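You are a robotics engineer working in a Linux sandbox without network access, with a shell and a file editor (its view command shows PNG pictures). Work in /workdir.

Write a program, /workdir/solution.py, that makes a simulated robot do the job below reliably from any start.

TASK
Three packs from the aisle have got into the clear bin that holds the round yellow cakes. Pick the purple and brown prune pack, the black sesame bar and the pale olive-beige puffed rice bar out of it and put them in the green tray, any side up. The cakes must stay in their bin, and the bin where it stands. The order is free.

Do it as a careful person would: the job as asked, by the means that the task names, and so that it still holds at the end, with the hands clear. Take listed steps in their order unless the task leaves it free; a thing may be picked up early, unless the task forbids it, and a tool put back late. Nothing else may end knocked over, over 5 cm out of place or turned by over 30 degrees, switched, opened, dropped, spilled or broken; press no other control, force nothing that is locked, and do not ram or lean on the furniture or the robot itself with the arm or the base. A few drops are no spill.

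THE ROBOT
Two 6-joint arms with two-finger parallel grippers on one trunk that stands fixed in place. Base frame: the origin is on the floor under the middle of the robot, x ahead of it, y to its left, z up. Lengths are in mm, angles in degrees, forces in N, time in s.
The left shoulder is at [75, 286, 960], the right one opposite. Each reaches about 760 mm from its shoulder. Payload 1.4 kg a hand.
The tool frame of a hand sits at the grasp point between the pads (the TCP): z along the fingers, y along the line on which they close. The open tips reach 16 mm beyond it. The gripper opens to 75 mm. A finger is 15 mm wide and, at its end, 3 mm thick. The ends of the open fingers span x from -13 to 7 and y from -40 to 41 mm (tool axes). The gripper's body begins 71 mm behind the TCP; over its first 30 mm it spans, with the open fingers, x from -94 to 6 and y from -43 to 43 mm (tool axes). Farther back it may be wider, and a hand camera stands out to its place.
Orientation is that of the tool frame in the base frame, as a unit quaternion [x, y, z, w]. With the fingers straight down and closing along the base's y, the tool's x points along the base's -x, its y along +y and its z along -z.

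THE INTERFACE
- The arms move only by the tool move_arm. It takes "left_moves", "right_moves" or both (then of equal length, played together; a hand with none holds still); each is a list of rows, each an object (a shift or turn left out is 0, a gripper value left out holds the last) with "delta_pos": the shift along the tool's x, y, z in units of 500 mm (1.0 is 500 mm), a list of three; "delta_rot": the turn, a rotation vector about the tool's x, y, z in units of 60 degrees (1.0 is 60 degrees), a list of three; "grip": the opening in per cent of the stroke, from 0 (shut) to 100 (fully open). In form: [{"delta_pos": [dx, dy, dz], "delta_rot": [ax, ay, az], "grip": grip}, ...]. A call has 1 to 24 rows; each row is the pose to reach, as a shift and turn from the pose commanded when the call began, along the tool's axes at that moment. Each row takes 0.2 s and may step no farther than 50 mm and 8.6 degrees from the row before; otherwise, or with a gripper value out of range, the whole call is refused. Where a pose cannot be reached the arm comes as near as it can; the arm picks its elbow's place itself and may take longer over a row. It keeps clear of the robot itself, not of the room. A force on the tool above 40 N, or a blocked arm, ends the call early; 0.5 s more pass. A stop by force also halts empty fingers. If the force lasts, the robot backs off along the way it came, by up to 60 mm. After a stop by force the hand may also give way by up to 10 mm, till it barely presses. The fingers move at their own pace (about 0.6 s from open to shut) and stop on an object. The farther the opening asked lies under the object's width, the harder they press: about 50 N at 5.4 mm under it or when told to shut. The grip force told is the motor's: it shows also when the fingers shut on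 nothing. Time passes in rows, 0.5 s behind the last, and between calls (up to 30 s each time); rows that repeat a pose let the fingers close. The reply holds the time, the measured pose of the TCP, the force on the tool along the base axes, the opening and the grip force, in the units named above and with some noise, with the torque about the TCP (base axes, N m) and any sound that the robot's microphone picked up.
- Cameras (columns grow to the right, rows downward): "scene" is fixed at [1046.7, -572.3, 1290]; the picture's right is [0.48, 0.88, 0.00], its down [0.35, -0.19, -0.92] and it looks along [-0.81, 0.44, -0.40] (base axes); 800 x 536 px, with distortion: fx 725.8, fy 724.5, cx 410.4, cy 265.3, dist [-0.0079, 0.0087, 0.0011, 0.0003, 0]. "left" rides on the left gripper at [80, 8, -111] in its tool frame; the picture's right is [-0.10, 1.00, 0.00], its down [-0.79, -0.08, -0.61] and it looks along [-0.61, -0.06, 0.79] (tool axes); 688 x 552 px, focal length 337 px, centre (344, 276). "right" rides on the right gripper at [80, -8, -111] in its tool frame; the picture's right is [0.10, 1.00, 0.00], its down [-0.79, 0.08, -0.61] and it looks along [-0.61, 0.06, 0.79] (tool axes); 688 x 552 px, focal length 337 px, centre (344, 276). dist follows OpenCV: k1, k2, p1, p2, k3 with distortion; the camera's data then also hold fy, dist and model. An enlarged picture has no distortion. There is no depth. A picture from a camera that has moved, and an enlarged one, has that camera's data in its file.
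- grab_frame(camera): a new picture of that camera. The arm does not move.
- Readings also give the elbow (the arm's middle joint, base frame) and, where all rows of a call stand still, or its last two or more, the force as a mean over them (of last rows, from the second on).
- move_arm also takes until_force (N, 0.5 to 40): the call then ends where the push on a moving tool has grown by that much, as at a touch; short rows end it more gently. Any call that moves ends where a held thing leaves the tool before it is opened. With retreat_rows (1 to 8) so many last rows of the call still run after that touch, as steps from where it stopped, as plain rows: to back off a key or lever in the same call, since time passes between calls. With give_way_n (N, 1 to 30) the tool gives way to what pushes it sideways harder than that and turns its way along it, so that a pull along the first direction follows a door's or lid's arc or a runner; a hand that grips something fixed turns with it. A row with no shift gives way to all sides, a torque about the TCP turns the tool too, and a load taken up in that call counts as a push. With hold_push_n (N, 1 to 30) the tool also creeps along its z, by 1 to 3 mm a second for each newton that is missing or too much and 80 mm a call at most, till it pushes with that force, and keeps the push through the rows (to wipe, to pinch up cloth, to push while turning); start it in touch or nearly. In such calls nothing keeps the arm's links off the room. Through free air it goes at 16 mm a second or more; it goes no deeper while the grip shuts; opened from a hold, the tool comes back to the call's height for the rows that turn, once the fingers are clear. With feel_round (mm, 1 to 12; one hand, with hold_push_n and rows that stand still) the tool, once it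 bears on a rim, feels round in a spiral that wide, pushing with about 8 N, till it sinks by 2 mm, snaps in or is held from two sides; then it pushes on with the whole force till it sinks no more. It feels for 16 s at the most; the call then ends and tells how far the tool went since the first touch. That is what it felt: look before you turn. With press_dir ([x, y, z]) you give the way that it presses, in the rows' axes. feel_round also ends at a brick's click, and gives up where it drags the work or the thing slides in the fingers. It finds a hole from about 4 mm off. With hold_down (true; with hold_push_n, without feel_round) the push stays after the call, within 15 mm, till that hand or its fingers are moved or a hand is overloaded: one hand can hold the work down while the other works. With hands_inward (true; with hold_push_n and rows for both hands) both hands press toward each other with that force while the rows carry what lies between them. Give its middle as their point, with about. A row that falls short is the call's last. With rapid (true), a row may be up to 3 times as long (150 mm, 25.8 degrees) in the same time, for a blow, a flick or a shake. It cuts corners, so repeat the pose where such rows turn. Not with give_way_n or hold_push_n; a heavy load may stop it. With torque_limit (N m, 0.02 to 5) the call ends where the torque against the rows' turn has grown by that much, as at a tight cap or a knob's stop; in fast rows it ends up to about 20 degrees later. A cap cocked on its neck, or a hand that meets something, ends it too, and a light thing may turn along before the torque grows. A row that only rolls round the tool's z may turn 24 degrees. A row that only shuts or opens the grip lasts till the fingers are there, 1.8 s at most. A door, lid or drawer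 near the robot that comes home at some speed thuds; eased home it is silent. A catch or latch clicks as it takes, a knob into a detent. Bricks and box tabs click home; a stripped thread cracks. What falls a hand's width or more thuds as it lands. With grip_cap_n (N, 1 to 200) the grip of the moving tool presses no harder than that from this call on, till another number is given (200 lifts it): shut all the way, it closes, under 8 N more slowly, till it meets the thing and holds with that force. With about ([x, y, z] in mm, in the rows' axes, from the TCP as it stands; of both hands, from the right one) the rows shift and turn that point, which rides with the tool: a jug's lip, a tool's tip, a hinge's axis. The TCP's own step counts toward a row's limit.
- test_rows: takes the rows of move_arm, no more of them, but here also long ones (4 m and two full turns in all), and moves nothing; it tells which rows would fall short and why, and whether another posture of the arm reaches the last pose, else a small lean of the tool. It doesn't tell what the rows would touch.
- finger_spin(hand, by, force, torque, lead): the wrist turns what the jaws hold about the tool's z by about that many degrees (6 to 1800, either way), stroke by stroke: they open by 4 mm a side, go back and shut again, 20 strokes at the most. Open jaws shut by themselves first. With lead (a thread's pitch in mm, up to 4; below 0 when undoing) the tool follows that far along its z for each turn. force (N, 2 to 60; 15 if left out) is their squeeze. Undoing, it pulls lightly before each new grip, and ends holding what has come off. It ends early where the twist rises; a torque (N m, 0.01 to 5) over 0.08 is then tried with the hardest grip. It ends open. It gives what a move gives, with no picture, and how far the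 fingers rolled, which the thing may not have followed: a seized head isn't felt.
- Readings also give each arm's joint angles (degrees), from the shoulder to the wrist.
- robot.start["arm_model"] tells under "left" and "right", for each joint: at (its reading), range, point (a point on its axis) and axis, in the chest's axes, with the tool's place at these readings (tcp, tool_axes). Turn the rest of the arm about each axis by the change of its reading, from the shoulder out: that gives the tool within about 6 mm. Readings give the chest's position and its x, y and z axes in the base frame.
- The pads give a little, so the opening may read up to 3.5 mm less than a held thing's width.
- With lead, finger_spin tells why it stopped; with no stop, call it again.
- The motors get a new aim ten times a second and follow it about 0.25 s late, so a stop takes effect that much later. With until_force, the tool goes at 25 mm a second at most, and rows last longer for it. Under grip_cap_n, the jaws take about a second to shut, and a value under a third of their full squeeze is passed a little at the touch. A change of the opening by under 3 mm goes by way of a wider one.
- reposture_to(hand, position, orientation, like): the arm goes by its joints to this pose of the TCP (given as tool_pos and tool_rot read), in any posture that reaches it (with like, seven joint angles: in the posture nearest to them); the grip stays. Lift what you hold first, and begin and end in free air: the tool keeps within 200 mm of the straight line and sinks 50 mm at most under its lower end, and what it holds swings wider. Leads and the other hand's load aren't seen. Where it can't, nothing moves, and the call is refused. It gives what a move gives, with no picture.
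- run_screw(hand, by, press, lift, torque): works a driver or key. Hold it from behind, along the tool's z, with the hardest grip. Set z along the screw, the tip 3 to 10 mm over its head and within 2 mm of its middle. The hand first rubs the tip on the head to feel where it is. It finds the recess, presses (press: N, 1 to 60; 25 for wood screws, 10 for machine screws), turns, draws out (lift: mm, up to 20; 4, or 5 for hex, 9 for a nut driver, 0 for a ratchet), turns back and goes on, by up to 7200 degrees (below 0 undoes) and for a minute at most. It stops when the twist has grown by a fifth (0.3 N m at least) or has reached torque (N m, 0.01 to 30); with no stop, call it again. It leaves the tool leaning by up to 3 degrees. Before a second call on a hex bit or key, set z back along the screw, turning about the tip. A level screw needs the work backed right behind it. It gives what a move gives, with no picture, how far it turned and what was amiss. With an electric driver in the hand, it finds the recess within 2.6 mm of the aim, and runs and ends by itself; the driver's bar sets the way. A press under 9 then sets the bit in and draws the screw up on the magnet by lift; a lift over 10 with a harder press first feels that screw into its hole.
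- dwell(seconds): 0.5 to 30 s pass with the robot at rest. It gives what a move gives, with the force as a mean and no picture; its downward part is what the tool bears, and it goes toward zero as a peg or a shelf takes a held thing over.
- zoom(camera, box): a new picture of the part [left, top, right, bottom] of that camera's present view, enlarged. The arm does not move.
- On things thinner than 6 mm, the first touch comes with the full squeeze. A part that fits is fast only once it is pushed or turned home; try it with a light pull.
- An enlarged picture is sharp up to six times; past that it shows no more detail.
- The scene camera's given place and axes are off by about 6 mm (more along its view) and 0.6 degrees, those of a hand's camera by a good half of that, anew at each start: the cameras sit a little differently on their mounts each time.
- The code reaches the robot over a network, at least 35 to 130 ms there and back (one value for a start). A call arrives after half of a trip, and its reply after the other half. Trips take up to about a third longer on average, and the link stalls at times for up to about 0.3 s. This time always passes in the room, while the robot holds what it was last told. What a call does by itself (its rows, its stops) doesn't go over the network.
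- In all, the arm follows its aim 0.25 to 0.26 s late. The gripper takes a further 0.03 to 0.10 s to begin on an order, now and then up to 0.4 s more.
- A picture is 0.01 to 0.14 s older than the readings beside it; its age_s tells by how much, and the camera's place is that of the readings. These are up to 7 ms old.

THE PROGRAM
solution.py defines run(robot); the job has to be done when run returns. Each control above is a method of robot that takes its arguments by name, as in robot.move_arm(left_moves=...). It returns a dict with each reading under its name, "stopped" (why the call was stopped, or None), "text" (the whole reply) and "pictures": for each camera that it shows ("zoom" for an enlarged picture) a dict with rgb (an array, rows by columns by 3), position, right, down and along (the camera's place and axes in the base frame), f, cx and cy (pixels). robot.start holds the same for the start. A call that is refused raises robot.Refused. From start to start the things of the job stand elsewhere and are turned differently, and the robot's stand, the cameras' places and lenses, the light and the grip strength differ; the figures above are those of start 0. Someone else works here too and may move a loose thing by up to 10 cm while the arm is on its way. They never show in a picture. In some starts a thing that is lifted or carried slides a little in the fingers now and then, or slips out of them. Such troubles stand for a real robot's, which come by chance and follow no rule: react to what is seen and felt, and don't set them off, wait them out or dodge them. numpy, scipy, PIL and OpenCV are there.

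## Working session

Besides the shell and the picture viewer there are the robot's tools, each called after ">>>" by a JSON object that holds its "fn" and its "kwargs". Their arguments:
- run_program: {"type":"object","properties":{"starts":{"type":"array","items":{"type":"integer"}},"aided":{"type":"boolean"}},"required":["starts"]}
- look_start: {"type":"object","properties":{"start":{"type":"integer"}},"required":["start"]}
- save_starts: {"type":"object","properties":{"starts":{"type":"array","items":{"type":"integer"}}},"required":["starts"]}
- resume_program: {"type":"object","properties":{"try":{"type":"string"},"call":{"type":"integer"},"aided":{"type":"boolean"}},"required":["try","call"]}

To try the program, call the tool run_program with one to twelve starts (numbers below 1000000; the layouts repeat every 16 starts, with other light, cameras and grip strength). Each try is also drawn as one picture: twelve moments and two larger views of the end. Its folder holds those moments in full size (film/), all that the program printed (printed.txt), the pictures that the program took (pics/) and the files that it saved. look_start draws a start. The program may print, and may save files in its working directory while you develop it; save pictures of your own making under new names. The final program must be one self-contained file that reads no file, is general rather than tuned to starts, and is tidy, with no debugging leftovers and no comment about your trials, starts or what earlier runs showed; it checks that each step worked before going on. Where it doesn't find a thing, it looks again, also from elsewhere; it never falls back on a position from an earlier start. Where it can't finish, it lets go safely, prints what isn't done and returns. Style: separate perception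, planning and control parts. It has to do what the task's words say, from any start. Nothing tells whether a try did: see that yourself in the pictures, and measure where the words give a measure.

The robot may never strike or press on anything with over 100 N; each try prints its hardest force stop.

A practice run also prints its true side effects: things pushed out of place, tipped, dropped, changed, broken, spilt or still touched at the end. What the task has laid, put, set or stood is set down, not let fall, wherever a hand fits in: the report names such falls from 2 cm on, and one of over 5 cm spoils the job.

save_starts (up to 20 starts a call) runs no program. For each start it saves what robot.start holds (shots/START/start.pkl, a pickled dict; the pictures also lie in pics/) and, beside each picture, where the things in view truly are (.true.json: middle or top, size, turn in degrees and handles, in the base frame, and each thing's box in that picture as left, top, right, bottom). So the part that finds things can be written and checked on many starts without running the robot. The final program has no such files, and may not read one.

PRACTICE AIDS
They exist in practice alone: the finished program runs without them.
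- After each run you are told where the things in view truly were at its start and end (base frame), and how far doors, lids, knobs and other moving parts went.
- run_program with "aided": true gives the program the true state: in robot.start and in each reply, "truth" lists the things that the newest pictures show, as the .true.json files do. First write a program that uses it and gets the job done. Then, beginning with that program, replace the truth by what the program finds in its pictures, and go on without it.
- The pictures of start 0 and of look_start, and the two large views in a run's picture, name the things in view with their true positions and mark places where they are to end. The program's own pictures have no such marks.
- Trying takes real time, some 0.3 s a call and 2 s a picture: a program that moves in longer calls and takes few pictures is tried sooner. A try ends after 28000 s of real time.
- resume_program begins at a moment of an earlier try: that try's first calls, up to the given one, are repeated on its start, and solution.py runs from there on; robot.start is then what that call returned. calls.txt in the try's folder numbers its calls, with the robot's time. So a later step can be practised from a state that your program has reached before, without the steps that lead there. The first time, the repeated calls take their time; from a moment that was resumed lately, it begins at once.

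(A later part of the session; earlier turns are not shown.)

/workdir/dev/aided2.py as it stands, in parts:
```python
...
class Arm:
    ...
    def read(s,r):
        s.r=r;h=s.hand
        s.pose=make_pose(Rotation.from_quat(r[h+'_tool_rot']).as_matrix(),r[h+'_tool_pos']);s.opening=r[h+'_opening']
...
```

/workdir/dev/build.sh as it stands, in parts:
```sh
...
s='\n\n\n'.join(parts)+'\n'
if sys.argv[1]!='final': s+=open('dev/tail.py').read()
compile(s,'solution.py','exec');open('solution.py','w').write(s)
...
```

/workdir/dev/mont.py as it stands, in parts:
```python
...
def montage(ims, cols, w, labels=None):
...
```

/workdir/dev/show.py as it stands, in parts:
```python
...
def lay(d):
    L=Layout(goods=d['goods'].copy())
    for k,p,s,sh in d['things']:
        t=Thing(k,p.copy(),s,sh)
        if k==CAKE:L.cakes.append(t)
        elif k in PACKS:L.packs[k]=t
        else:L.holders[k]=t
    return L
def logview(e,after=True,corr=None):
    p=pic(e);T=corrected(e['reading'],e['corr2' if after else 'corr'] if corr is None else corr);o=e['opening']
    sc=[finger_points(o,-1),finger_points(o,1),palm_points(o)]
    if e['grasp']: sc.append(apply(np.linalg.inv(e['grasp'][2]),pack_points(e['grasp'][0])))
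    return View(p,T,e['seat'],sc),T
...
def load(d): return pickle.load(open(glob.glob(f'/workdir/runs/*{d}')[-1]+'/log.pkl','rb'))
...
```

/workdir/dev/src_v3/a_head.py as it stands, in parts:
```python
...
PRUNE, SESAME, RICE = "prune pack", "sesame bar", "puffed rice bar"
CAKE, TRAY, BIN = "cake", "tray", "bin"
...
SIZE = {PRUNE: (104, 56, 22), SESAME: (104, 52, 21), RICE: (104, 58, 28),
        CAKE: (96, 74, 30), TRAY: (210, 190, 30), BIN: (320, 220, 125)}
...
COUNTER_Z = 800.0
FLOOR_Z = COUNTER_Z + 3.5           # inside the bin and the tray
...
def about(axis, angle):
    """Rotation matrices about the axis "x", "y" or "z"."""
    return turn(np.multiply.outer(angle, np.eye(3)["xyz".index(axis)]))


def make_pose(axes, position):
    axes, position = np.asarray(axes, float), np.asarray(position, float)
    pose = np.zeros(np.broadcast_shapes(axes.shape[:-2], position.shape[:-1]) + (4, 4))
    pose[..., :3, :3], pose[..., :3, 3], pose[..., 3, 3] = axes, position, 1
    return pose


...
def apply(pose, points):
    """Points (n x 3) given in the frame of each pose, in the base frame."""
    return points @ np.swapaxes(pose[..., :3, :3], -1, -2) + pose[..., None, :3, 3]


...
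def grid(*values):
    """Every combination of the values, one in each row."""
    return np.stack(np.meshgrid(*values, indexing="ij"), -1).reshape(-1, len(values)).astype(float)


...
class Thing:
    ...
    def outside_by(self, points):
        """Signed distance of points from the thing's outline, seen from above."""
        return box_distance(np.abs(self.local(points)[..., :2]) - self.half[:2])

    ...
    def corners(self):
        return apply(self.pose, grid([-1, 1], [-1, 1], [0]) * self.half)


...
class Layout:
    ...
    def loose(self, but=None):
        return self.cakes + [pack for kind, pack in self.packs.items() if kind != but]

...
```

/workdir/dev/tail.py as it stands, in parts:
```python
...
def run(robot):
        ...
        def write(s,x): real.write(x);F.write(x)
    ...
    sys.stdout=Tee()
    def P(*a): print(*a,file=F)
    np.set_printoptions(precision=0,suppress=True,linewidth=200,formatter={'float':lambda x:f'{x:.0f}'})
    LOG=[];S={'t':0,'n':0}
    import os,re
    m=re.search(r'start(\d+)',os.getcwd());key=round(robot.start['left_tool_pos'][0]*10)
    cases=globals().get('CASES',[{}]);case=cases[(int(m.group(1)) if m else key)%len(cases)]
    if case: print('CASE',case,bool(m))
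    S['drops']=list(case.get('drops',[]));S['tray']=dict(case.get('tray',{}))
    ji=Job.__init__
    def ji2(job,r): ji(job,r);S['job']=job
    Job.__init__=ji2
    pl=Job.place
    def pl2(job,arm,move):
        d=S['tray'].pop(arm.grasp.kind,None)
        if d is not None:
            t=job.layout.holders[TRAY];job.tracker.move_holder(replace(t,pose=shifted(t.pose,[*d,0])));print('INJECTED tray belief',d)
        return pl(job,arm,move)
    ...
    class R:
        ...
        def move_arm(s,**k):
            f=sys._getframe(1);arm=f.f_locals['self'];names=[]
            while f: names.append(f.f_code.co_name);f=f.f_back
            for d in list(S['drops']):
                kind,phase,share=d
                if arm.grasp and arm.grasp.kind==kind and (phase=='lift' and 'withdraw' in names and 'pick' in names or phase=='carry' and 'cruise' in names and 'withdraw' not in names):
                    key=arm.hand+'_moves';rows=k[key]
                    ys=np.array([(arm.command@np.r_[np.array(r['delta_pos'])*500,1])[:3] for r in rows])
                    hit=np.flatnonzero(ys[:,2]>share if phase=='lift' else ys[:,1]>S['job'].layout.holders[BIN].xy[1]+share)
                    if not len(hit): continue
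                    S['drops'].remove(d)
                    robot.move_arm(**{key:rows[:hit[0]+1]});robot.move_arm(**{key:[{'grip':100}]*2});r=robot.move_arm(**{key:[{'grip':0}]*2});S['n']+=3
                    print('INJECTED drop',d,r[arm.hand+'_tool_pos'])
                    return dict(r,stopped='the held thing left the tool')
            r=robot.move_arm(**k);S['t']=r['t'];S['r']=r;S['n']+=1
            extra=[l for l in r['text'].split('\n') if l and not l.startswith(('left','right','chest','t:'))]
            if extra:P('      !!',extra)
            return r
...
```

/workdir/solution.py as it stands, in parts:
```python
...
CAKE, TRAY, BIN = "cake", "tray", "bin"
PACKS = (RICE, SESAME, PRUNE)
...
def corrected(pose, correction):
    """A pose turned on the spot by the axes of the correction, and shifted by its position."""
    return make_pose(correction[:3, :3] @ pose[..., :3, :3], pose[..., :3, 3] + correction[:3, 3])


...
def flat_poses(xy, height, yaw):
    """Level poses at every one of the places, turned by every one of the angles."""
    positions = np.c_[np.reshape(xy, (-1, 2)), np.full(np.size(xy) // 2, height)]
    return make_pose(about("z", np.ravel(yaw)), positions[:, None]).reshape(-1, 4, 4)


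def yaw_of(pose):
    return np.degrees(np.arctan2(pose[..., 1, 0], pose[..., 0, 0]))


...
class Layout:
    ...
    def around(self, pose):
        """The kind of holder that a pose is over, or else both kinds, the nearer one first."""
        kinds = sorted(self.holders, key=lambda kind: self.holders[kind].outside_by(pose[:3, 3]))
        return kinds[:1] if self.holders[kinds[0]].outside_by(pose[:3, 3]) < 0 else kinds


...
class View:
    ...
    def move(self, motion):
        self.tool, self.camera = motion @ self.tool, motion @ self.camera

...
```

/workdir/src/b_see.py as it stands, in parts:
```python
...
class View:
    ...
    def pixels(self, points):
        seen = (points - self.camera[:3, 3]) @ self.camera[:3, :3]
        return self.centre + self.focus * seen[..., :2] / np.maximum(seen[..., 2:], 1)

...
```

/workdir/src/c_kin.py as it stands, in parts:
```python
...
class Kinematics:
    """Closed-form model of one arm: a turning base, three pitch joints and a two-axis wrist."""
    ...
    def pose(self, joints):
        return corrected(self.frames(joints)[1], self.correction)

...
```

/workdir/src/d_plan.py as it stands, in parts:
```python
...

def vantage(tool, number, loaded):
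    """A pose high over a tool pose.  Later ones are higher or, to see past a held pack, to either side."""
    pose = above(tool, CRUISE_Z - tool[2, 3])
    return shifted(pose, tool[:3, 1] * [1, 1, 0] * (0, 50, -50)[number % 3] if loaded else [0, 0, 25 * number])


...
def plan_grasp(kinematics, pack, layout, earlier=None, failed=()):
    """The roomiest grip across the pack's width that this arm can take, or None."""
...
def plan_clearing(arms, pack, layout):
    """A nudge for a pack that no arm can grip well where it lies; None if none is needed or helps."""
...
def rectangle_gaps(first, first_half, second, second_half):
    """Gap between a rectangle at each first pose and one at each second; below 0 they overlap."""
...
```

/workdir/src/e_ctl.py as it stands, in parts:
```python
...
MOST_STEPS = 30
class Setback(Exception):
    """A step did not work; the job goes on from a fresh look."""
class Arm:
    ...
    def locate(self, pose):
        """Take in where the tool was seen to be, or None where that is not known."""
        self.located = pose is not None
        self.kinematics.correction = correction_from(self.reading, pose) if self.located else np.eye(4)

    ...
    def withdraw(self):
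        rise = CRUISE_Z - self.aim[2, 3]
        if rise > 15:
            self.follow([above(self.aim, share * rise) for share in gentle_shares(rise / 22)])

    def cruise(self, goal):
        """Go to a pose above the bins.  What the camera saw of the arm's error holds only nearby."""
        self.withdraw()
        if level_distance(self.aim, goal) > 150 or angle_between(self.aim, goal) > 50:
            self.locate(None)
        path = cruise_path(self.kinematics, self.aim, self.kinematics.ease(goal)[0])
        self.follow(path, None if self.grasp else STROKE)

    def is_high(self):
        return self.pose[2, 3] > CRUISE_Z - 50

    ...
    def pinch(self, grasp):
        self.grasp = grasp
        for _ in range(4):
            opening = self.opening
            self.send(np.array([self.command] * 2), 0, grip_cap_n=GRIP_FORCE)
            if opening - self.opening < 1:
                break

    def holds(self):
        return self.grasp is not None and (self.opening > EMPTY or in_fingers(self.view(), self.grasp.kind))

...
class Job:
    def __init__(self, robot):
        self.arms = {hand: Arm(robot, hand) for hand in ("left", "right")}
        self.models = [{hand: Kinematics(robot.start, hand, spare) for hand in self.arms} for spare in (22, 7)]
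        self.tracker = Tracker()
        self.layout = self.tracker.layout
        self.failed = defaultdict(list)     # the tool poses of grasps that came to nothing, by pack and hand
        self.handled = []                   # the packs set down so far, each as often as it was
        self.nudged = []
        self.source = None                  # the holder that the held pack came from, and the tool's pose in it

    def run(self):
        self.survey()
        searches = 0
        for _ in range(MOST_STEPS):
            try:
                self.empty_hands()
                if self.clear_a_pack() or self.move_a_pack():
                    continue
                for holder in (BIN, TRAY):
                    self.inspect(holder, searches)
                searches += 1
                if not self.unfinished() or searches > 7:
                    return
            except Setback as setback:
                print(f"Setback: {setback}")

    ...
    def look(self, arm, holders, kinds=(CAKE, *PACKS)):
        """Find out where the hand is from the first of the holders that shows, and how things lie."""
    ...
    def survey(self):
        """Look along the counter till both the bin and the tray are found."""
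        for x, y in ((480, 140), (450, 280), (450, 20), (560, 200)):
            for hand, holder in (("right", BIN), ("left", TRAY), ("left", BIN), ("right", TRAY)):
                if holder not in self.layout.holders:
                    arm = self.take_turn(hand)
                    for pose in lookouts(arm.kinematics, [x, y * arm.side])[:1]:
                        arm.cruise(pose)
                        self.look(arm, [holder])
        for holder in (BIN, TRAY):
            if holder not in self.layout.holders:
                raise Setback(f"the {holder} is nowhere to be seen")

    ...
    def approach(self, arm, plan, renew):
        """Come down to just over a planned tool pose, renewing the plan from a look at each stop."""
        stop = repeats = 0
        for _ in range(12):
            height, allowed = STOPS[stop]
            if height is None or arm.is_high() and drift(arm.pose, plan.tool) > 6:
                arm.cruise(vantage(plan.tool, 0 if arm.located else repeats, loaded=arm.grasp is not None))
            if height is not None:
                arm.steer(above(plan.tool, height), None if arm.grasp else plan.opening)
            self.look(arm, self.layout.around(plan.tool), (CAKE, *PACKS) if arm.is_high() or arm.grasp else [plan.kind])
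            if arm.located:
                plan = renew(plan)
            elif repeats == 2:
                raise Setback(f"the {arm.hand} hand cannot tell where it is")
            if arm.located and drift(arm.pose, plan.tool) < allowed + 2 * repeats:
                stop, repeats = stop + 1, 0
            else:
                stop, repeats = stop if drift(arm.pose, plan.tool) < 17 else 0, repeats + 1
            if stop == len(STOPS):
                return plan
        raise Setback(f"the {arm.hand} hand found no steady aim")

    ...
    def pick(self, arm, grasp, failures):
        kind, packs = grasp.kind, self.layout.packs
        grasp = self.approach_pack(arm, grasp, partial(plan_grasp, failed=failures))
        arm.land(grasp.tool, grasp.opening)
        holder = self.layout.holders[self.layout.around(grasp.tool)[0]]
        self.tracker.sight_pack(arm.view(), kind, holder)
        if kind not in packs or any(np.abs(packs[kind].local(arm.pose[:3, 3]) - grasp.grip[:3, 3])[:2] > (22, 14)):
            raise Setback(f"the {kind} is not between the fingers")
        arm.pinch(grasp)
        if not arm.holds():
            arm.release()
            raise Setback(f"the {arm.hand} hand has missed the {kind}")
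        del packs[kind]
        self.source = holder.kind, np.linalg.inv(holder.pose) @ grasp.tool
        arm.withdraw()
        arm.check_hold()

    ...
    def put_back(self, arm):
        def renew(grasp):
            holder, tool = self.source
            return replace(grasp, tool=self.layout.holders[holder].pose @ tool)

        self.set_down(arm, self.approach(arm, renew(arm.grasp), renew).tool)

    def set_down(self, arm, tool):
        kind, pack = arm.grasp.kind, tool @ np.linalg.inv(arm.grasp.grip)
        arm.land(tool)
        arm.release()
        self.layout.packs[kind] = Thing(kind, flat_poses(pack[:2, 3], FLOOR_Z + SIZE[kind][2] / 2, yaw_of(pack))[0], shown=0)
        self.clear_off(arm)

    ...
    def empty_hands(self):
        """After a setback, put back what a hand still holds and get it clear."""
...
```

```bash
cd /workdir; export OMP_NUM_THREADS=1 OPENBLAS_NUM_THREADS=1; cat > dev/t11.py <<'P'
__name__='x';exec(open('dev/show.py').read())
for d,bx,by in [(32,549,-160),(38,549,-110),(33,499,-160),(37,499,-110)][int(sys.argv[1])::2]:
    LOG,st=load(f'015_start{d}');A={h:Kinematics(st,h,22) for h in('left','right')};B={h:Kinematics(st,h,7) for h in A}
    def T(k,x,y,a):return Thing(k,make_pose(about('z',a),[bx+x,by+y,(COUNTER_Z if k==BIN else FLOOR_Z)+SIZE[k][2]/2]))
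    for k,gone in ((RICE,[SESAME]),(SESAME,[RICE]),(PRUNE,[RICE,SESAME])):
        print(d,k,'rows dx -100..100, columns dy -100..100')
        for dx in range(-100,101,20):
            row=[]
            for dy in range(-100,101,25):
                L=lay(LOG[1]['after']);L.holders[BIN]=T(BIN,1.5,0,0);L.cakes=[T(CAKE,-89,-60,0),T(CAKE,111,30,90)]
                L.packs={RICE:T(RICE,-84,45,90),SESAME:T(SESAME,20,54,90),PRUNE:T(PRUNE,16,-50,-90)}
                for g in gone:del L.packs[g]
                p=L.packs[k];p.pose[:2,3]+=[dx,dy]
                if np.hypot(dx,dy)>101 or L.holders[BIN].outside_by(p.corners()).max()>0 or any(rectangle_gaps(p.pose[None],p.half,o.pose[None],o.half)<-6 for o in L.loose(but=k)):row.append('.');continue
                n=plan_clearing(A,p,L)
                if n:row.append(f'n{n.cost:.0f}');continue
                c=[g.cost for a in A.values() if (g:=plan_grasp(a,p,L))];s=''
                if not c: c=[g.cost for a in B.values() if (g:=plan_grasp(a,p,L))];s='*'
                row.append(f'{s}{min(c):.0f}' if c else 'XX')
            if set(row)!={'.'}:print(f'{dx:5d}',''.join(f'{r:>5}' for r in row),flush=True)
P
python3 dev/t11.py 0 > /tmp/a.txt & python3 dev/t11.py 1 > /tmp/b.txt; wait; cat /tmp/a.txt /tmp/b.txt
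```

```text
32 puffed rice bar rows dx -100..100, columns dy -100..100
  -40     .    .    .    .  n28    .    .    .    .
  -20     .    .    .    .   35    .    .    .    .
    0     .    .    .    .   13    .    .    .    .
   20     .    .    .    .    4    .    .    .    .
   40     .    .    .    .    4    .    .    .    .
32 sesame bar rows dx -100..100, columns dy -100..100
 -100     .    .    .    .    6    .    .    .    .
  -80     .    .    .    7    2    .    .    .    .
  -60     .    .    .    7    2    .    .    .    .
  -40     .    .    .    .    2    .    .    .    .
  -20     .    .    .    .    2    .    .    .    .
    0     .    .    .    .    4    .    .    .    .
   20     .    .    .    .   24    .    .    .    .
32 prune pack rows dx -100..100, columns dy -100..100
  -60     .    .    .    .    .    .    .    9    .
  -40     .    .    .    .    .    .    .    9    .
  -20     .    .    .    .   31   22   18    9    .
    0     .    .    .    .   11   16   19   10    4
   20     .    .    .    .   16   27   31   23    .
33 puffed rice bar rows dx -100..100, columns dy -100..100
  -40     .    .    .    .  n28    .    .    .    .
  -20     .    .    .    .   35    .    .    .    .
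    0     .    .    .    .   13    .    .    .    .
   20     .    .    .    .    4    .    .    .    .
   40     .    .    .    .    4    .    .    .    .
33 sesame bar rows dx -100..100, columns dy -100..100
 -100     .    .    .    .    6    .    .    .    .
  -80     .    .    .    7    2    .    .    .    .
  -60     .    .    .    7    2    .    .    .    .
  -40     .    .    .    .    2    .    .    .    .
  -20     .    .    .    .    2    .    .    .    .
    0     .    .    .    .    6    .    .    .    .
   20     .    .    .    .   24    .    .    .    .
33 prune pack rows dx -100..100, columns dy -100..100
  -60     .    .    .    .    .    .    .    9    .
  -40     .    .    .    .    .    .    .    9    .
  -20     .    .    .    .   23   25   17    9    .
    0     .    .    .    .    6    9   17    9    4
   20     .    .    .    .    7   23   31   23    .
38 puffed rice bar rows dx -100..100, columns dy -100..100
  -40     .    .    .    .  n25    .    .    .    .
  -20     .    .    .    .   35    .    .    .    .
    0     .    .    .    .   13    .    .    .    .
   20     .    .    .    .    4    .    .    .    .
   40     .    .    .    .    4    .    .    .    .
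38 sesame bar rows dx -100..100, columns dy -100..100
 -100     .    .    .    .    6    .    .    .    .
  -80     .    .    .    7    2    .    .    .    .
  -60     .    .    .    7    2    .    .    .    .
  -40     .    .    .    .    2    .    .    .    .
  -20     .    .    .    .    2    .    .    .    .
    0     .    .    .    .    6    .    .    .    .
   20     .    .    .    .   25    .    .    .    .
38 prune pack rows dx -100..100, columns dy -100..100
  -60     .    .    .    .    .    .    .    9    .
  -40     .    .    .    .    .    .    .    9    .
  -20     .    .    .    .   38   24   17    9    .
    0     .    .    .    .   16   26   21   13    5
   20     .    .    .    .   22   35   32   29    .
37 puffed rice bar rows dx -100..100, columns dy -100..100
  -40     .    .    .    .  n28    .    .    .    .
  -20     .    .    .    .   35    .    .    .    .
    0     .    .    .    .   13    .    .    .    .
   20     .    .    .    .    4    .    .    .    .
   40     .    .    .    .    4    .    .    .    .
37 sesame bar rows dx -100..100, columns dy -100..100
 -100     .    .    .    .    6    .    .    .    .
  -80     .    .    .    7    2    .    .    .    .
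  -60     .    .    .    7    2    .    .    .    .
  -40     .    .    .    .    2    .    .    .    .
  -20     .    .    .    .    2    .    .    .    .
    0     .    .    .    .    6    .    .    .    .
   20     .    .    .    .   24    .    .    .    .
37 prune pack rows dx -100..100, columns dy -100..100
  -60     .    .    .    .    .    .    .    9    .
  -40     .    .    .    .    .    .    .    9    .
  -20     .    .    .    .   24   20   17    9    .
    0     .    .    .    .    7    9   16    9    4
   20     .    .    .    .    9   22   29   23    .
```

```bash
cd /workdir; export OMP_NUM_THREADS=1 OPENBLAS_NUM_THREADS=1; cat > dev/slides.py <<'P'
__name__='x';exec(open('dev/show.py').read())
rows=[]
for d in sorted(glob.glob(f'runs/{sys.argv[1]}_*')):
    LOG,st=load(d[5:]);prev=None
    for i,e in enumerate(LOG):
        if not e['grasp']:prev=None;continue
        v,T=logview(e);g=cv2.cvtColor(pic(e)['rgb'],cv2.COLOR_RGB2GRAY)
        px=v.pixels(apply(T,grid(range(15,40,4),range(-10,11,4),[-6]))).astype(int)
        if prev is not None:
            fl=cv2.DISOpticalFlow_create(2).calc(prev,g,None);rows.append((round(float(np.linalg.norm(np.median(fl[px[:,1],px[:,0]],0))),1),d[5:],i))
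        prev=g
rows.sort(reverse=True);print(len(rows),rows[:12],np.median([r[0] for r in rows]))
ims=[];lab=[]
for s,d,i in rows[:6]:
    L=load(d)[0]
    for j in(i-1,i):ims.append(pic(L[j])['rgb'][...,::-1].copy());lab.append(f"{d} {j} op{L[j]['opening']}")
cv2.imwrite('pics/m.jpg',montage(ims,6,270,lab))
P
python3 dev/slides.py '01[235]'
```

```text
237 [(7.1, '015_start36', 15), (5.9, '015_start34', 27), (5.8, '015_start39', 24), (3.7, '012_start23', 32), (3.0, '012_start27', 21), (2.9, '015_start40', 25), (2.7, '015_start36', 28), (2.5, '015_start32', 13), (2.5, '012_start28', 30), (2.4, '015_start38', 34), (2.3, '015_start42', 6), (2.3, '013_start17', 19)] 0.6
```

View /workdir/pics/m.jpg

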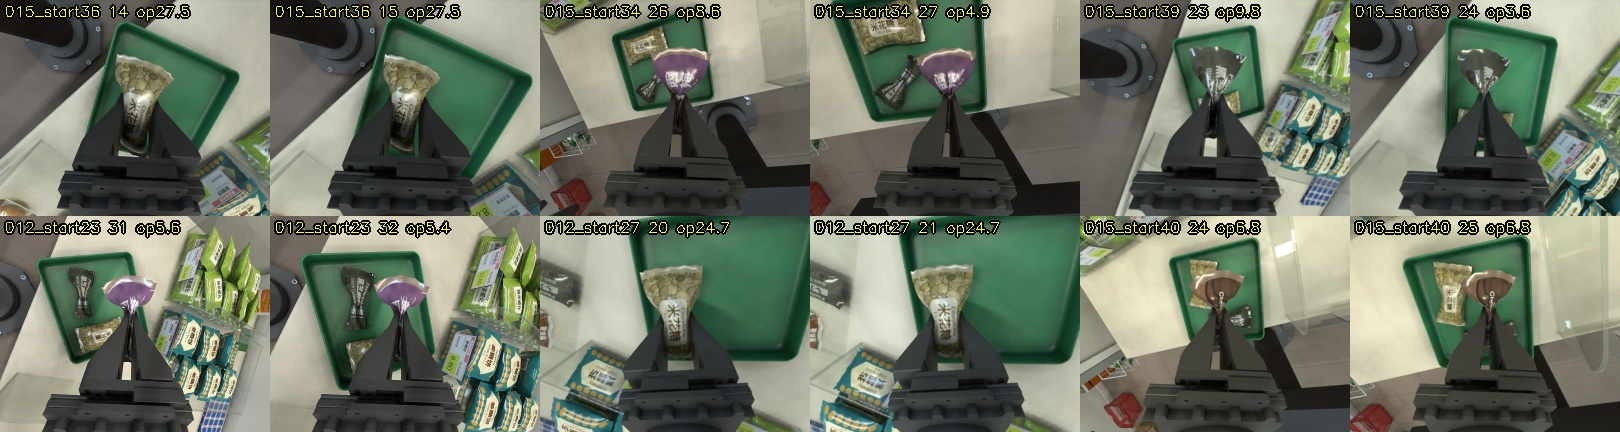

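```bash
cd /workdir; export OMP_NUM_THREADS=1 OPENBLAS_NUM_THREADS=1; python3 - <<'P'
p='src/e_ctl.py';s=open(p).read()
def rep(a,b):
    global s
    assert a in s,a
    s=s.replace(a,b)
rep('''        self.survey()
        searches = 0
        for _ in range(MOST_STEPS):
            try:
                self.empty_hands()
''','''        searches = 0
        for _ in range(MOST_STEPS):
            try:
                if not self.survey():
                    return
                self.empty_hands()
''')
rep('''        """Look along the counter till both the bin and the tray are found."""''','''        """Look along the counter for the bin and the tray; tell whether both are found."""''')
rep('''        for holder in (BIN, TRAY):
            if holder not in self.layout.holders:
                raise Setback(f"the {holder} is nowhere to be seen")
''','''        missing = [holder for holder in (BIN, TRAY) if holder not in self.layout.holders]
        for holder in missing:
            print(f"The {holder} is nowhere to be seen.")
        return not missing
''')
rep('''        self.source = None                  # the holder that the held pack came from, and the tool's pose in it
''','''        self.source = None                  # of the last grasp: the holder, the pose in it, the arm's correction
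''')
rep('''        self.nudged = []
''','''        self.nudged = []                    # likewise those slid into the clear
''')
rep('''        arm.pinch(grasp)
        if not arm.holds():''','''        self.source = holder.kind, np.linalg.inv(holder.pose) @ grasp.tool, arm.kinematics.correction
        arm.pinch(grasp)
        if not arm.holds():''')
rep('''        self.source = holder.kind, np.linalg.inv(holder.pose) @ grasp.tool
        arm.withdraw()''','''        arm.withdraw()''')
rep('''        def renew(grasp):
            holder, tool = self.source
            return replace(grasp, tool=self.layout.holders[holder].pose @ tool)

''','''        holder, tool, correction = self.source

        def renew(grasp):
            return replace(grasp, tool=self.layout.holders[holder].pose @ tool)

        arm.cruise(vantage(renew(arm.grasp).tool))
        arm.locate(corrected(arm.reading, correction))      # in the same posture the arm errs in the same way
''')
rep('''            self.look(arm, self.layout.around(plan.tool), (CAKE, *PACKS) if arm.is_high() or arm.grasp else [plan.kind])
''','''            kinds = (CAKE, *PACKS) if arm.is_high() or arm.grasp else [plan.kind]
            self.look(arm, self.layout.around(plan.tool), kinds)
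''')
rep('''        self.layout.packs[kind] = Thing(kind, flat_poses(pack[:2, 3], FLOOR_Z + SIZE[kind][2] / 2, yaw_of(pack))[0], shown=0)
''','''        lying = flat_poses(pack[:2, 3], FLOOR_Z + SIZE[kind][2] / 2, yaw_of(pack))[0]
        self.layout.packs[kind] = Thing(kind, lying, shown=0)
''')
open(p,'w').write(s)
p='src/d_plan.py';s=open(p).read()
rep("def vantage(tool, number, loaded):","def vantage(tool, number=0, loaded=False):")
open(p,'w').write(s)
p='dev/tail.py';s=open(p).read()
rep("robot.move_arm(**{key:[{'grip':100}]*2})","robot.move_arm(**{key:[{'grip':100}]*5})")
rep("""        d=S['tray'].pop""","""        if S['putback'].get(arm.grasp.kind,0)>0:
            S['putback'][arm.grasp.kind]-=1;arm.cruise(vantage(move.spot.tool));raise Setback('INJECTED failure to place')
        d=S['tray'].pop""")
rep("S['tray']=dict(case.get('tray',{}))","S['tray']=dict(case.get('tray',{}));S['putback']=dict(case.get('putback',{}))")
open(p,'w').write(s)
P
cat > dev/cases2.py <<'P'

CASES=[dict(drops=[(PRUNE,'lift',870)],putback={SESAME:3}),
       dict(drops=[(RICE,'lift',960)],tray={SESAME:(70,40)}),
       dict(drops=[(PRUNE,'carry',165)]),
       dict(drops=[(RICE,'carry',140)]),
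       dict(drops=[(SESAME,'carry',150)]),
       dict(drops=[(SESAME,'lift',990)],tray={PRUNE:(60,-60)}),
       dict(drops=[(RICE,'carry',85)]),
       dict(drops=[(PRUNE,'carry',20)])]
P
dev/build.sh final; awk 'length>120{print FILENAME": "FNR}' solution.py; python3 -m pyflakes solution.py 2>&1 | head; dev/build.sh; cat dev/cases2.py >> solution.py
```

```text
python3.13: No module named pyflakes
```

>>> {"fn": "run_program", "kwargs": {"starts": [0,1,2,3,4,5,6,7], "aided": true}}

```text
start 0: the program ran to its end; ended at 485 s after 256 calls; force stops 0; side effects: none; picture: runs/016_start0/film.png
truly, at the start (base frame, mm): prune pack middle [565.0, -210.0, 815.0], turned -90.0 degrees; returns tray middle [456.0, 112.0, 815.0], turned 76.0 degrees; sesame bar middle [569.0, -106.0, 814.0], turned -90.0 degrees; puffed rice bar middle [465.0, -115.0, 818.0], turned -90.0 degrees; egg cake pack middle [460.0, -220.0, 819.0], turned 0.0 degrees; egg yolk cake bin middle [549.0, -160.0, 862.0], turned -90.0 degrees
truly, at the end (base frame, mm): prune pack middle [438.0, 67.0, 816.0]; returns tray middle [456.0, 111.0, 815.0], turned 77.0 degrees; sesame bar middle [453.0, 182.0, 816.0]; puffed rice bar middle [447.0, 114.0, 816.0]; egg cake pack middle [455.0, -224.0, 819.0], turned -3.0 degrees; egg yolk cake bin middle [549.0, -160.0, 862.0], turned -90.0 degrees; matcha wafer pack middle [685.0, 381.0, 830.0], turned -89.0 degrees; matcha wafer pack middle [706.0, 374.0, 869.0], turned -96.0 degrees; bayberry sachet middle [690.0, -462.0, 849.0], turned 173.0 degrees; bayberry sachet middle [716.0, -351.0, 880.0], turned 61.0 degrees; matcha wafer pack middle [690.0, 275.0, 831.0], turned -89.0 degrees
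truly, parts that move: top left bench drawer slides from 0 (shut) to 400 (open) mm: 0 at the start, 0 to 0 on the way, 0 at the end
CASE {'drops': [('prune pack', 'lift', 870)], 'putback': {'sesame bar': 3}} True
Setback: INJECTED failure to place
Setback: INJECTED failure to place
Setback: INJECTED failure to place
INJECTED drop ('prune pack', 'lift', 870) [563.2, -191.3, 874.7]
Setback: the held thing left the tool
Setback: the prune pack is not where it was
Setback: the right hand cannot tell where it is
Setback: the prune pack is not where it was
Setback: stopped in row 1 (right hand): the held thing left the tool; the commanded pose is now the measured one
Setback: the right hand has lost the prune pack
t=485 calls=256 looks=48

start 1: the program ran to its end; ended at 498 s after 255 calls; force stops 0; side effects: none; picture: runs/016_start1/film.png
truly, at the start (base frame, mm): prune pack middle [515.0, -210.0, 815.0], turned -90.0 degrees; returns tray middle [401.0, 153.0, 815.0], turned 0.0 degrees; sesame bar middle [519.0, -106.0, 814.0], turned -90.0 degrees; puffed rice bar middle [415.0, -115.0, 818.0], turned -90.0 degrees; egg cake pack middle [410.0, -220.0, 819.0], turned 0.0 degrees; egg yolk cake bin middle [499.0, -160.0, 862.0], turned -90.0 degrees; ginger biscuit pack middle [656.0, 139.0, 878.0], turned -88.0 degrees; ginger biscuit pack middle [639.0, 34.0, 834.0], turned -91.0 degrees; ginger biscuit pack middle [641.0, 140.0, 833.0], turned -91.0 degrees; bayberry sachet middle [640.0, -462.0, 849.0], turned 173.0 degrees
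truly, at the end (base frame, mm): prune pack middle [391.0, 199.0, 815.0]; returns tray middle [410.0, 153.0, 815.0], turned 0.0 degrees; sesame bar middle [473.0, 169.0, 814.0]; puffed rice bar middle [378.0, 121.0, 818.0]; egg cake pack middle [410.0, -220.0, 819.0], turned 0.0 degrees; egg yolk cake bin middle [499.0, -160.0, 862.0], turned -90.0 degrees; matcha wafer pack middle [635.0, 381.0, 830.0], turned -89.0 degrees; matcha wafer pack middle [656.0, 374.0, 869.0], turned -96.0 degrees; matcha wafer pack middle [640.0, 275.0, 831.0], turned -89.0 degrees; bayberry sachet middle [640.0, -462.0, 849.0], turned 173.0 degrees; bayberry sachet middle [666.0, -351.0, 880.0], turned 61.0 degrees; bayberry sachet middle [663.0, -366.0, 846.0], turned -149.0 degrees; matcha wafer pack middle [671.0, 381.0, 831.0], turned -89.0 degrees; bayberry sachet middle [689.0, -334.0, 897.0], turned -92.0 degrees; bayberry sachet middle [653.0, -467.0, 825.0], turned -91.0 degrees; matcha wafer pack middle [674.0, 274.0, 831.0], turned -89.0 degrees
truly, parts that move: top middle bench drawer slides from 0 (shut) to 400 (open) mm: 0 at the start, 0 to 0 on the way, 0 at the end
CASE {'drops': [('puffed rice bar', 'lift', 960)], 'tray': {'sesame bar': (70, 40)}} True
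Setback: the puffed rice bar is not where it was
INJECTED drop ('puffed rice bar', 'lift', 960) [438.2, -134.9, 963.3]
Setback: the held thing left the tool
INJECTED tray belief (70, 40)
t=498 calls=255 looks=46

start 2: the program ran to its end; ended at 539 s after 271 calls; force stops 0; side effects: none; picture: runs/016_start2/film.png
truly, at the start (base frame, mm): prune pack middle [565.0, -210.0, 815.0], turned -90.0 degrees; returns tray middle [485.0, 160.0, 815.0], turned -94.0 degrees; sesame bar middle [569.0, -106.0, 814.0], turned -90.0 degrees; puffed rice bar middle [465.0, -115.0, 818.0], turned -90.0 degrees; egg cake pack middle [460.0, -220.0, 819.0], turned 0.0 degrees; egg yolk cake bin middle [549.0, -160.0, 862.0], turned -90.0 degrees
truly, at the end (base frame, mm): prune pack middle [461.0, 106.0, 813.0]; returns tray middle [482.0, 167.0, 815.0], turned -96.0 degrees; sesame bar middle [450.0, 205.0, 815.0]; puffed rice bar middle [535.0, 182.0, 817.0]; egg cake pack middle [460.0, -220.0, 819.0], turned 0.0 degrees; egg yolk cake bin middle [549.0, -160.0, 862.0], turned -90.0 degrees; matcha wafer pack middle [685.0, 381.0, 830.0], turned -89.0 degrees; bayberry sachet middle [690.0, -462.0, 849.0], turned 173.0 degrees; matcha wafer pack middle [706.0, 374.0, 869.0], turned -96.0 degrees; bayberry sachet middle [716.0, -351.0, 880.0], turned 61.0 degrees
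truly, parts that move: top left bench drawer slides from 0 (shut) to 400 (open) mm: 0 at the start, 0 to 0 on the way, 0 at the end
CASE {'drops': [('prune pack', 'carry', 165)]} True
INJECTED drop ('prune pack', 'carry', 165) [468.7, 2.5, 1000.2]
Setback: the held thing left the tool
Setback: the prune pack is not where it was
Setback: the prune pack is not where it was
t=539 calls=271 looks=50

start 3: the program ran to its end; ended at 813 s after 343 calls; force stops 0; side effects: rice was dropped, not set down; puffed rice bar was let fall 15 cm into its place; picture: runs/016_start3/film.png
truly, at the start (base frame, mm): prune pack middle [515.0, -160.0, 815.0], turned -90.0 degrees; returns tray middle [424.0, 196.0, 815.0], turned -70.0 degrees; sesame bar middle [519.0, -56.0, 814.0], turned -90.0 degrees; puffed rice bar middle [415.0, -65.0, 818.0], turned -90.0 degrees; egg cake pack middle [410.0, -170.0, 819.0], turned 0.0 degrees; egg yolk cake bin middle [499.0, -110.0, 862.0], turned -90.0 degrees; egg cake pack middle [610.0, -80.0, 819.0], turned -90.0 degrees; ginger biscuit pack middle [639.0, 84.0, 834.0], turned -91.0 degrees; ginger biscuit pack middle [656.0, 189.0, 878.0], turned -88.0 degrees; bayberry sachet middle [666.0, -301.0, 880.0], turned 61.0 degrees; ginger biscuit pack middle [641.0, 190.0, 833.0], turned -91.0 degrees; bayberry sachet middle [689.0, -284.0, 897.0], turned -92.0 degrees; bayberry sachet middle [663.0, -316.0, 846.0], turned -149.0 degrees
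truly, at the end (base frame, mm): prune pack middle [454.0, 259.0, 814.0]; returns tray middle [426.0, 196.0, 815.0], turned -70.0 degrees; sesame bar middle [443.0, 139.0, 815.0]; puffed rice bar middle [444.0, 31.0, 813.0]; egg cake pack middle [410.0, -170.0, 819.0], turned 0.0 degrees; egg yolk cake bin middle [499.0, -110.0, 862.0], turned -90.0 degrees; bayberry sachet middle [640.0, -412.0, 849.0], turned 173.0 degrees; bayberry sachet middle [666.0, -301.0, 880.0], turned 61.0 degrees; bayberry sachet middle [653.0, -417.0, 825.0], turned -91.0 degrees; bayberry sachet middle [663.0, -316.0, 846.0], turned -149.0 degrees; matcha wafer pack middle [656.0, 424.0, 869.0], turned -96.0 degrees; matcha wafer pack middle [635.0, 431.0, 830.0], turned -89.0 degrees; bayberry sachet middle [689.0, -284.0, 897.0], turned -92.0 degrees; matcha wafer pack middle [640.0, 325.0, 831.0], turned -89.0 degrees; bayberry sachet middle [702.0, -405.0, 888.0], turned 150.0 degrees; top middle bench drawer middle [536.0, -420.0, 657.0], slid to 0.0 (shut 0.0, open 400.0)
truly, parts that move: top left bench drawer slides from 0 (shut) to 400 (open) mm: 0 at the start, 0 to 0 on the way, 0 at the end; top middle bench drawer slides from 0 (shut) to 400 (open) mm: 0 at the start, 0 to 0 on the way, 0 at the end
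CASE {'drops': [('puffed rice bar', 'carry', 140)]} True
INJECTED drop ('puffed rice bar', 'carry', 140) [398.0, 34.6, 1000.5]
Setback: the held thing left the tool
Setback: the left hand has no room at the puffed rice bar
Setback: the left hand fell short of its goal
Setback: the left hand fell short of its goal
Setback: the left hand has no room at the puffed rice bar
Setback: the left hand fell short of its goal
Setback: the left hand fell short of its goal
Setback: the left hand fell short of its goal
Setback: the left hand fell short of its goal
Setback: the left hand fell short of its goal
Setback: the left hand has no room at the puffed rice bar
Setback: the left hand fell short of its goal
Setback: the left hand has no room at the puffed rice bar
Setback: the left hand fell short of its goal
Setback: the left hand fell short of its goal
Setback: the left hand fell short of its goal
Setback: the left hand has no room at the puffed rice bar
Setback: the left hand fell short of its goal
Setback: the left hand fell short of its goal
Not done: the puffed rice bar has not been seen lying in the tray.
t=813 calls=343 looks=74

start 4: the program ran to its end; ended at 498 s after 251 calls; force stops 0; side effects: none; picture: runs/016_start4/film.png
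truly, at the start (base frame, mm): prune pack middle [515.0, -210.0, 815.0], turned -90.0 degrees; returns tray middle [429.0, 147.0, 815.0], turned -150.0 degrees; sesame bar middle [519.0, -106.0, 814.0], turned -90.0 degrees; puffed rice bar middle [415.0, -115.0, 818.0], turned -90.0 degrees; egg cake pack middle [410.0, -220.0, 819.0], turned 0.0 degrees; egg yolk cake bin middle [499.0, -160.0, 862.0], turned -90.0 degrees; egg cake pack middle [610.0, -130.0, 819.0], turned -90.0 degrees; bayberry sachet middle [666.0, -351.0, 880.0], turned 61.0 degrees; bayberry sachet middle [689.0, -334.0, 897.0], turned -92.0 degrees; bayberry sachet middle [663.0, -366.0, 846.0], turned -149.0 degrees; ginger biscuit pack middle [639.0, 34.0, 834.0], turned -91.0 degrees; ginger biscuit pack middle [656.0, 139.0, 878.0], turned -88.0 degrees; ginger biscuit pack middle [641.0, 140.0, 833.0], turned -91.0 degrees; bayberry sachet middle [669.0, -348.0, 813.0], turned 68.0 degrees; bayberry sachet middle [640.0, -462.0, 849.0], turned 173.0 degrees; bayberry sachet middle [701.0, -349.0, 858.0], turned 82.0 degrees
truly, at the end (base frame, mm): prune pack middle [442.0, 141.0, 814.0]; returns tray middle [431.0, 155.0, 815.0], turned -149.0 degrees; sesame bar middle [369.0, 149.0, 815.0]; puffed rice bar middle [498.0, 163.0, 818.0]; egg cake pack middle [410.0, -220.0, 819.0], turned 0.0 degrees; egg yolk cake bin middle [499.0, -160.0, 862.0], turned -90.0 degrees; matcha wafer pack middle [635.0, 381.0, 830.0], turned -89.0 degrees; bayberry sachet middle [640.0, -462.0, 849.0], turned 173.0 degrees; matcha wafer pack middle [656.0, 374.0, 869.0], turned -96.0 degrees; bayberry sachet middle [666.0, -351.0, 880.0], turned 61.0 degrees; bayberry sachet middle [663.0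, -366.0, 846.0], turned -149.0 degrees; matcha wafer pack middle [640.0, 275.0, 831.0], turned -89.0 degrees; bayberry sachet middle [689.0, -334.0, 897.0], turned -92.0 degrees; bayberry sachet middle [653.0, -467.0, 825.0], turned -91.0 degrees; matcha wafer pack middle [671.0, 381.0, 831.0], turned -89.0 degrees; bayberry sachet middle [669.0, -348.0, 813.0], turned 68.0 degrees
truly, parts that move: top left bench drawer slides from 0 (shut) to 400 (open) mm: 0 at the start, 0 to 0 on the way, 0 at the end
CASE {'drops': [('sesame bar', 'carry', 150)]} True
INJECTED drop ('sesame bar', 'carry', 150) [473.5, 3.2, 998.2]
Setback: the held thing left the tool
Setback: the left hand has no room at the sesame bar
Setback: the sesame bar is not where it was
t=498 calls=251 looks=47

start 5: the program ran to its end; ended at 750 s after 338 calls; force stops 0; side effects: none; picture: runs/016_start5/film.png
truly, at the start (base frame, mm): prune pack middle [515.0, -160.0, 815.0], turned -90.0 degrees; returns tray middle [437.0, 153.0, 815.0], turned -165.0 degrees; sesame bar middle [519.0, -56.0, 814.0], turned -90.0 degrees; puffed rice bar middle [415.0, -65.0, 818.0], turned -90.0 degrees; egg yolk cake bin middle [499.0, -110.0, 862.0], turned -90.0 degrees; ginger biscuit pack middle [656.0, 189.0, 878.0], turned -88.0 degrees; egg cake pack middle [410.0, -170.0, 819.0], turned 0.0 degrees; ginger biscuit pack middle [639.0, 84.0, 834.0], turned -91.0 degrees; ginger biscuit pack middle [641.0, 190.0, 833.0], turned -91.0 degrees; bayberry sachet middle [640.0, -412.0, 849.0], turned 173.0 degrees; matcha wafer pack middle [640.0, 325.0, 831.0], turned -89.0 degrees; egg cake pack middle [610.0, -80.0, 819.0], turned -90.0 degrees; ginger biscuit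 pack middle [685.0, 83.0, 834.0], turned -91.0 degrees; ginger biscuit pack middle [704.0, 82.0, 880.0], turned -91.0 degrees; top left bench drawer middle [536.0, 200.0, 657.0], slid to 0.0 (shut 0.0, open 400.0); bayberry sachet middle [653.0, -417.0, 825.0], turned -91.0 degrees
truly, at the end (base frame, mm): prune pack middle [385.0, 112.0, 814.0]; returns tray middle [438.0, 153.0, 815.0], turned -165.0 degrees; sesame bar middle [420.0, 111.0, 815.0]; puffed rice bar middle [466.0, 205.0, 818.0]; egg cake pack middle [410.0, -170.0, 819.0], turned 0.0 degrees; egg yolk cake bin middle [499.0, -110.0, 862.0], turned -90.0 degrees; bayberry sachet middle [640.0, -412.0, 849.0], turned 173.0 degrees; matcha wafer pack middle [656.0, 424.0, 869.0], turned -96.0 degrees; matcha wafer pack middle [640.0, 325.0, 831.0], turned -89.0 degrees; bayberry sachet middle [666.0, -301.0, 880.0], turned 61.0 degrees; bayberry sachet middle [653.0, -417.0, 825.0], turned -91.0 degrees; bayberry sachet middle [663.0, -316.0, 846.0], turned -149.0 degrees; bayberry sachet middle [689.0, -284.0, 897.0], turned -92.0 degrees; matcha wafer pack middle [671.0, 431.0, 831.0], turned -89.0 degrees; matcha wafer pack middle [674.0, 324.0, 831.0], turned -89.0 degrees; bayberry sachet middle [702.0, -405.0, 888.0], turned 150.0 degrees
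truly, parts that move: top left bench drawer slides from 0 (shut) to 400 (open) mm: 0 at the start, 0 to 0 on the way, 0 at the end; top middle bench drawer slides from 0 (shut) to 400 (open) mm: 0 at the start, 0 to 0 on the way, 0 at the end
CASE {'drops': [('sesame bar', 'lift', 990)], 'tray': {'prune pack': (60, -60)}} True
INJECTED drop ('sesame bar', 'lift', 990) [513.1, -79.6, 993.5]
Setback: the held thing left the tool
Setback: the sesame bar is not where it was
Setback: the sesame bar is not where it was
INJECTED tray belief (60, -60)
Setback: the sesame bar is not where it was
Setback: the left hand has missed the sesame bar
Setback: the right hand has missed the sesame bar
Setback: the sesame bar is not where it was
Setback: the right hand has no room at the sesame bar
Setback: the right hand has no room at the sesame bar
t=750 calls=338 looks=72

start 6: the program ran to its end; ended at 589 s after 299 calls; force stops 0; side effects: none; picture: runs/016_start6/film.png
truly, at the start (base frame, mm): prune pack middle [565.0, -160.0, 815.0], turned -90.0 degrees; returns tray middle [517.0, 148.0, 815.0], turned 103.0 degrees; sesame bar middle [569.0, -56.0, 814.0], turned -90.0 degrees; puffed rice bar middle [465.0, -65.0, 818.0], turned -90.0 degrees; egg cake pack middle [460.0, -170.0, 819.0], turned 0.0 degrees; egg yolk cake bin middle [549.0, -110.0, 862.0], turned -90.0 degrees
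truly, at the end (base frame, mm): prune pack middle [542.0, 178.0, 817.0]; returns tray middle [511.0, 134.0, 815.0], turned 105.0 degrees; sesame bar middle [499.0, 67.0, 817.0]; puffed rice bar middle [459.0, 162.0, 816.0]; egg cake pack middle [458.0, -173.0, 819.0], turned -5.0 degrees; egg yolk cake bin middle [549.0, -110.0, 862.0], turned -90.0 degrees; bayberry sachet middle [690.0, -412.0, 849.0], turned 173.0 degrees; matcha wafer pack middle [685.0, 431.0, 830.0], turned -89.0 degrees; matcha wafer pack middle [706.0, 424.0, 869.0], turned -96.0 degrees; matcha wafer pack middle [690.0, 325.0, 831.0], turned -89.0 degrees
truly, parts that move: top left bench drawer slides from 0 (shut) to 400 (open) mm: 0 at the start, 0 to 0 on the way, 0 at the end
CASE {'drops': [('puffed rice bar', 'carry', 85)]} True
INJECTED drop ('puffed rice bar', 'carry', 85) [468.0, -20.1, 995.9]
Setback: the held thing left the tool
Setback: the puffed rice bar is not where it was
t=588 calls=299 looks=56

start 7: the program ran to its end; ended at 412 s after 228 calls; force stops 0; side effects: none; picture: runs/016_start7/film.png
truly, at the start (base frame, mm): prune pack middle [565.0, -210.0, 815.0], turned -90.0 degrees; returns tray middle [499.0, 125.0, 815.0], turned 126.0 degrees; sesame bar middle [569.0, -106.0, 814.0], turned -90.0 degrees; puffed rice bar middle [465.0, -115.0, 818.0], turned -90.0 degrees; egg cake pack middle [460.0, -220.0, 819.0], turned 0.0 degrees; egg yolk cake bin middle [549.0, -160.0, 862.0], turned -90.0 degrees; matcha wafer pack middle [690.0, 275.0, 831.0], turned -89.0 degrees; matcha wafer pack middle [685.0, 381.0, 830.0], turned -89.0 degrees; matcha wafer pack middle [706.0, 374.0, 869.0], turned -96.0 degrees; egg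 cake pack middle [660.0, -130.0, 819.0], turned -90.0 degrees
truly, at the end (base frame, mm): prune pack middle [497.0, 163.0, 816.0]; returns tray middle [500.0, 127.0, 815.0], turned 126.0 degrees; sesame bar middle [445.0, 130.0, 814.0]; puffed rice bar middle [520.0, 68.0, 816.0]; egg cake pack middle [460.0, -220.0, 819.0], turned 0.0 degrees; egg yolk cake bin middle [549.0, -160.0, 862.0], turned -90.0 degrees; matcha wafer pack middle [685.0, 381.0, 830.0], turned -89.0 degrees; matcha wafer pack middle [706.0, 374.0, 869.0], turned -96.0 degrees; bayberry sachet middle [690.0, -462.0, 849.0], turned 173.0 degrees; bayberry sachet middle [716.0, -351.0, 880.0], turned 61.0 degrees
CASE {'drops': [('prune pack', 'carry', 20)]} True
INJECTED drop ('prune pack', 'carry', 20) [546.3, -149.3, 993.7]
Setback: the held thing left the tool
t=412 calls=228 looks=41
```

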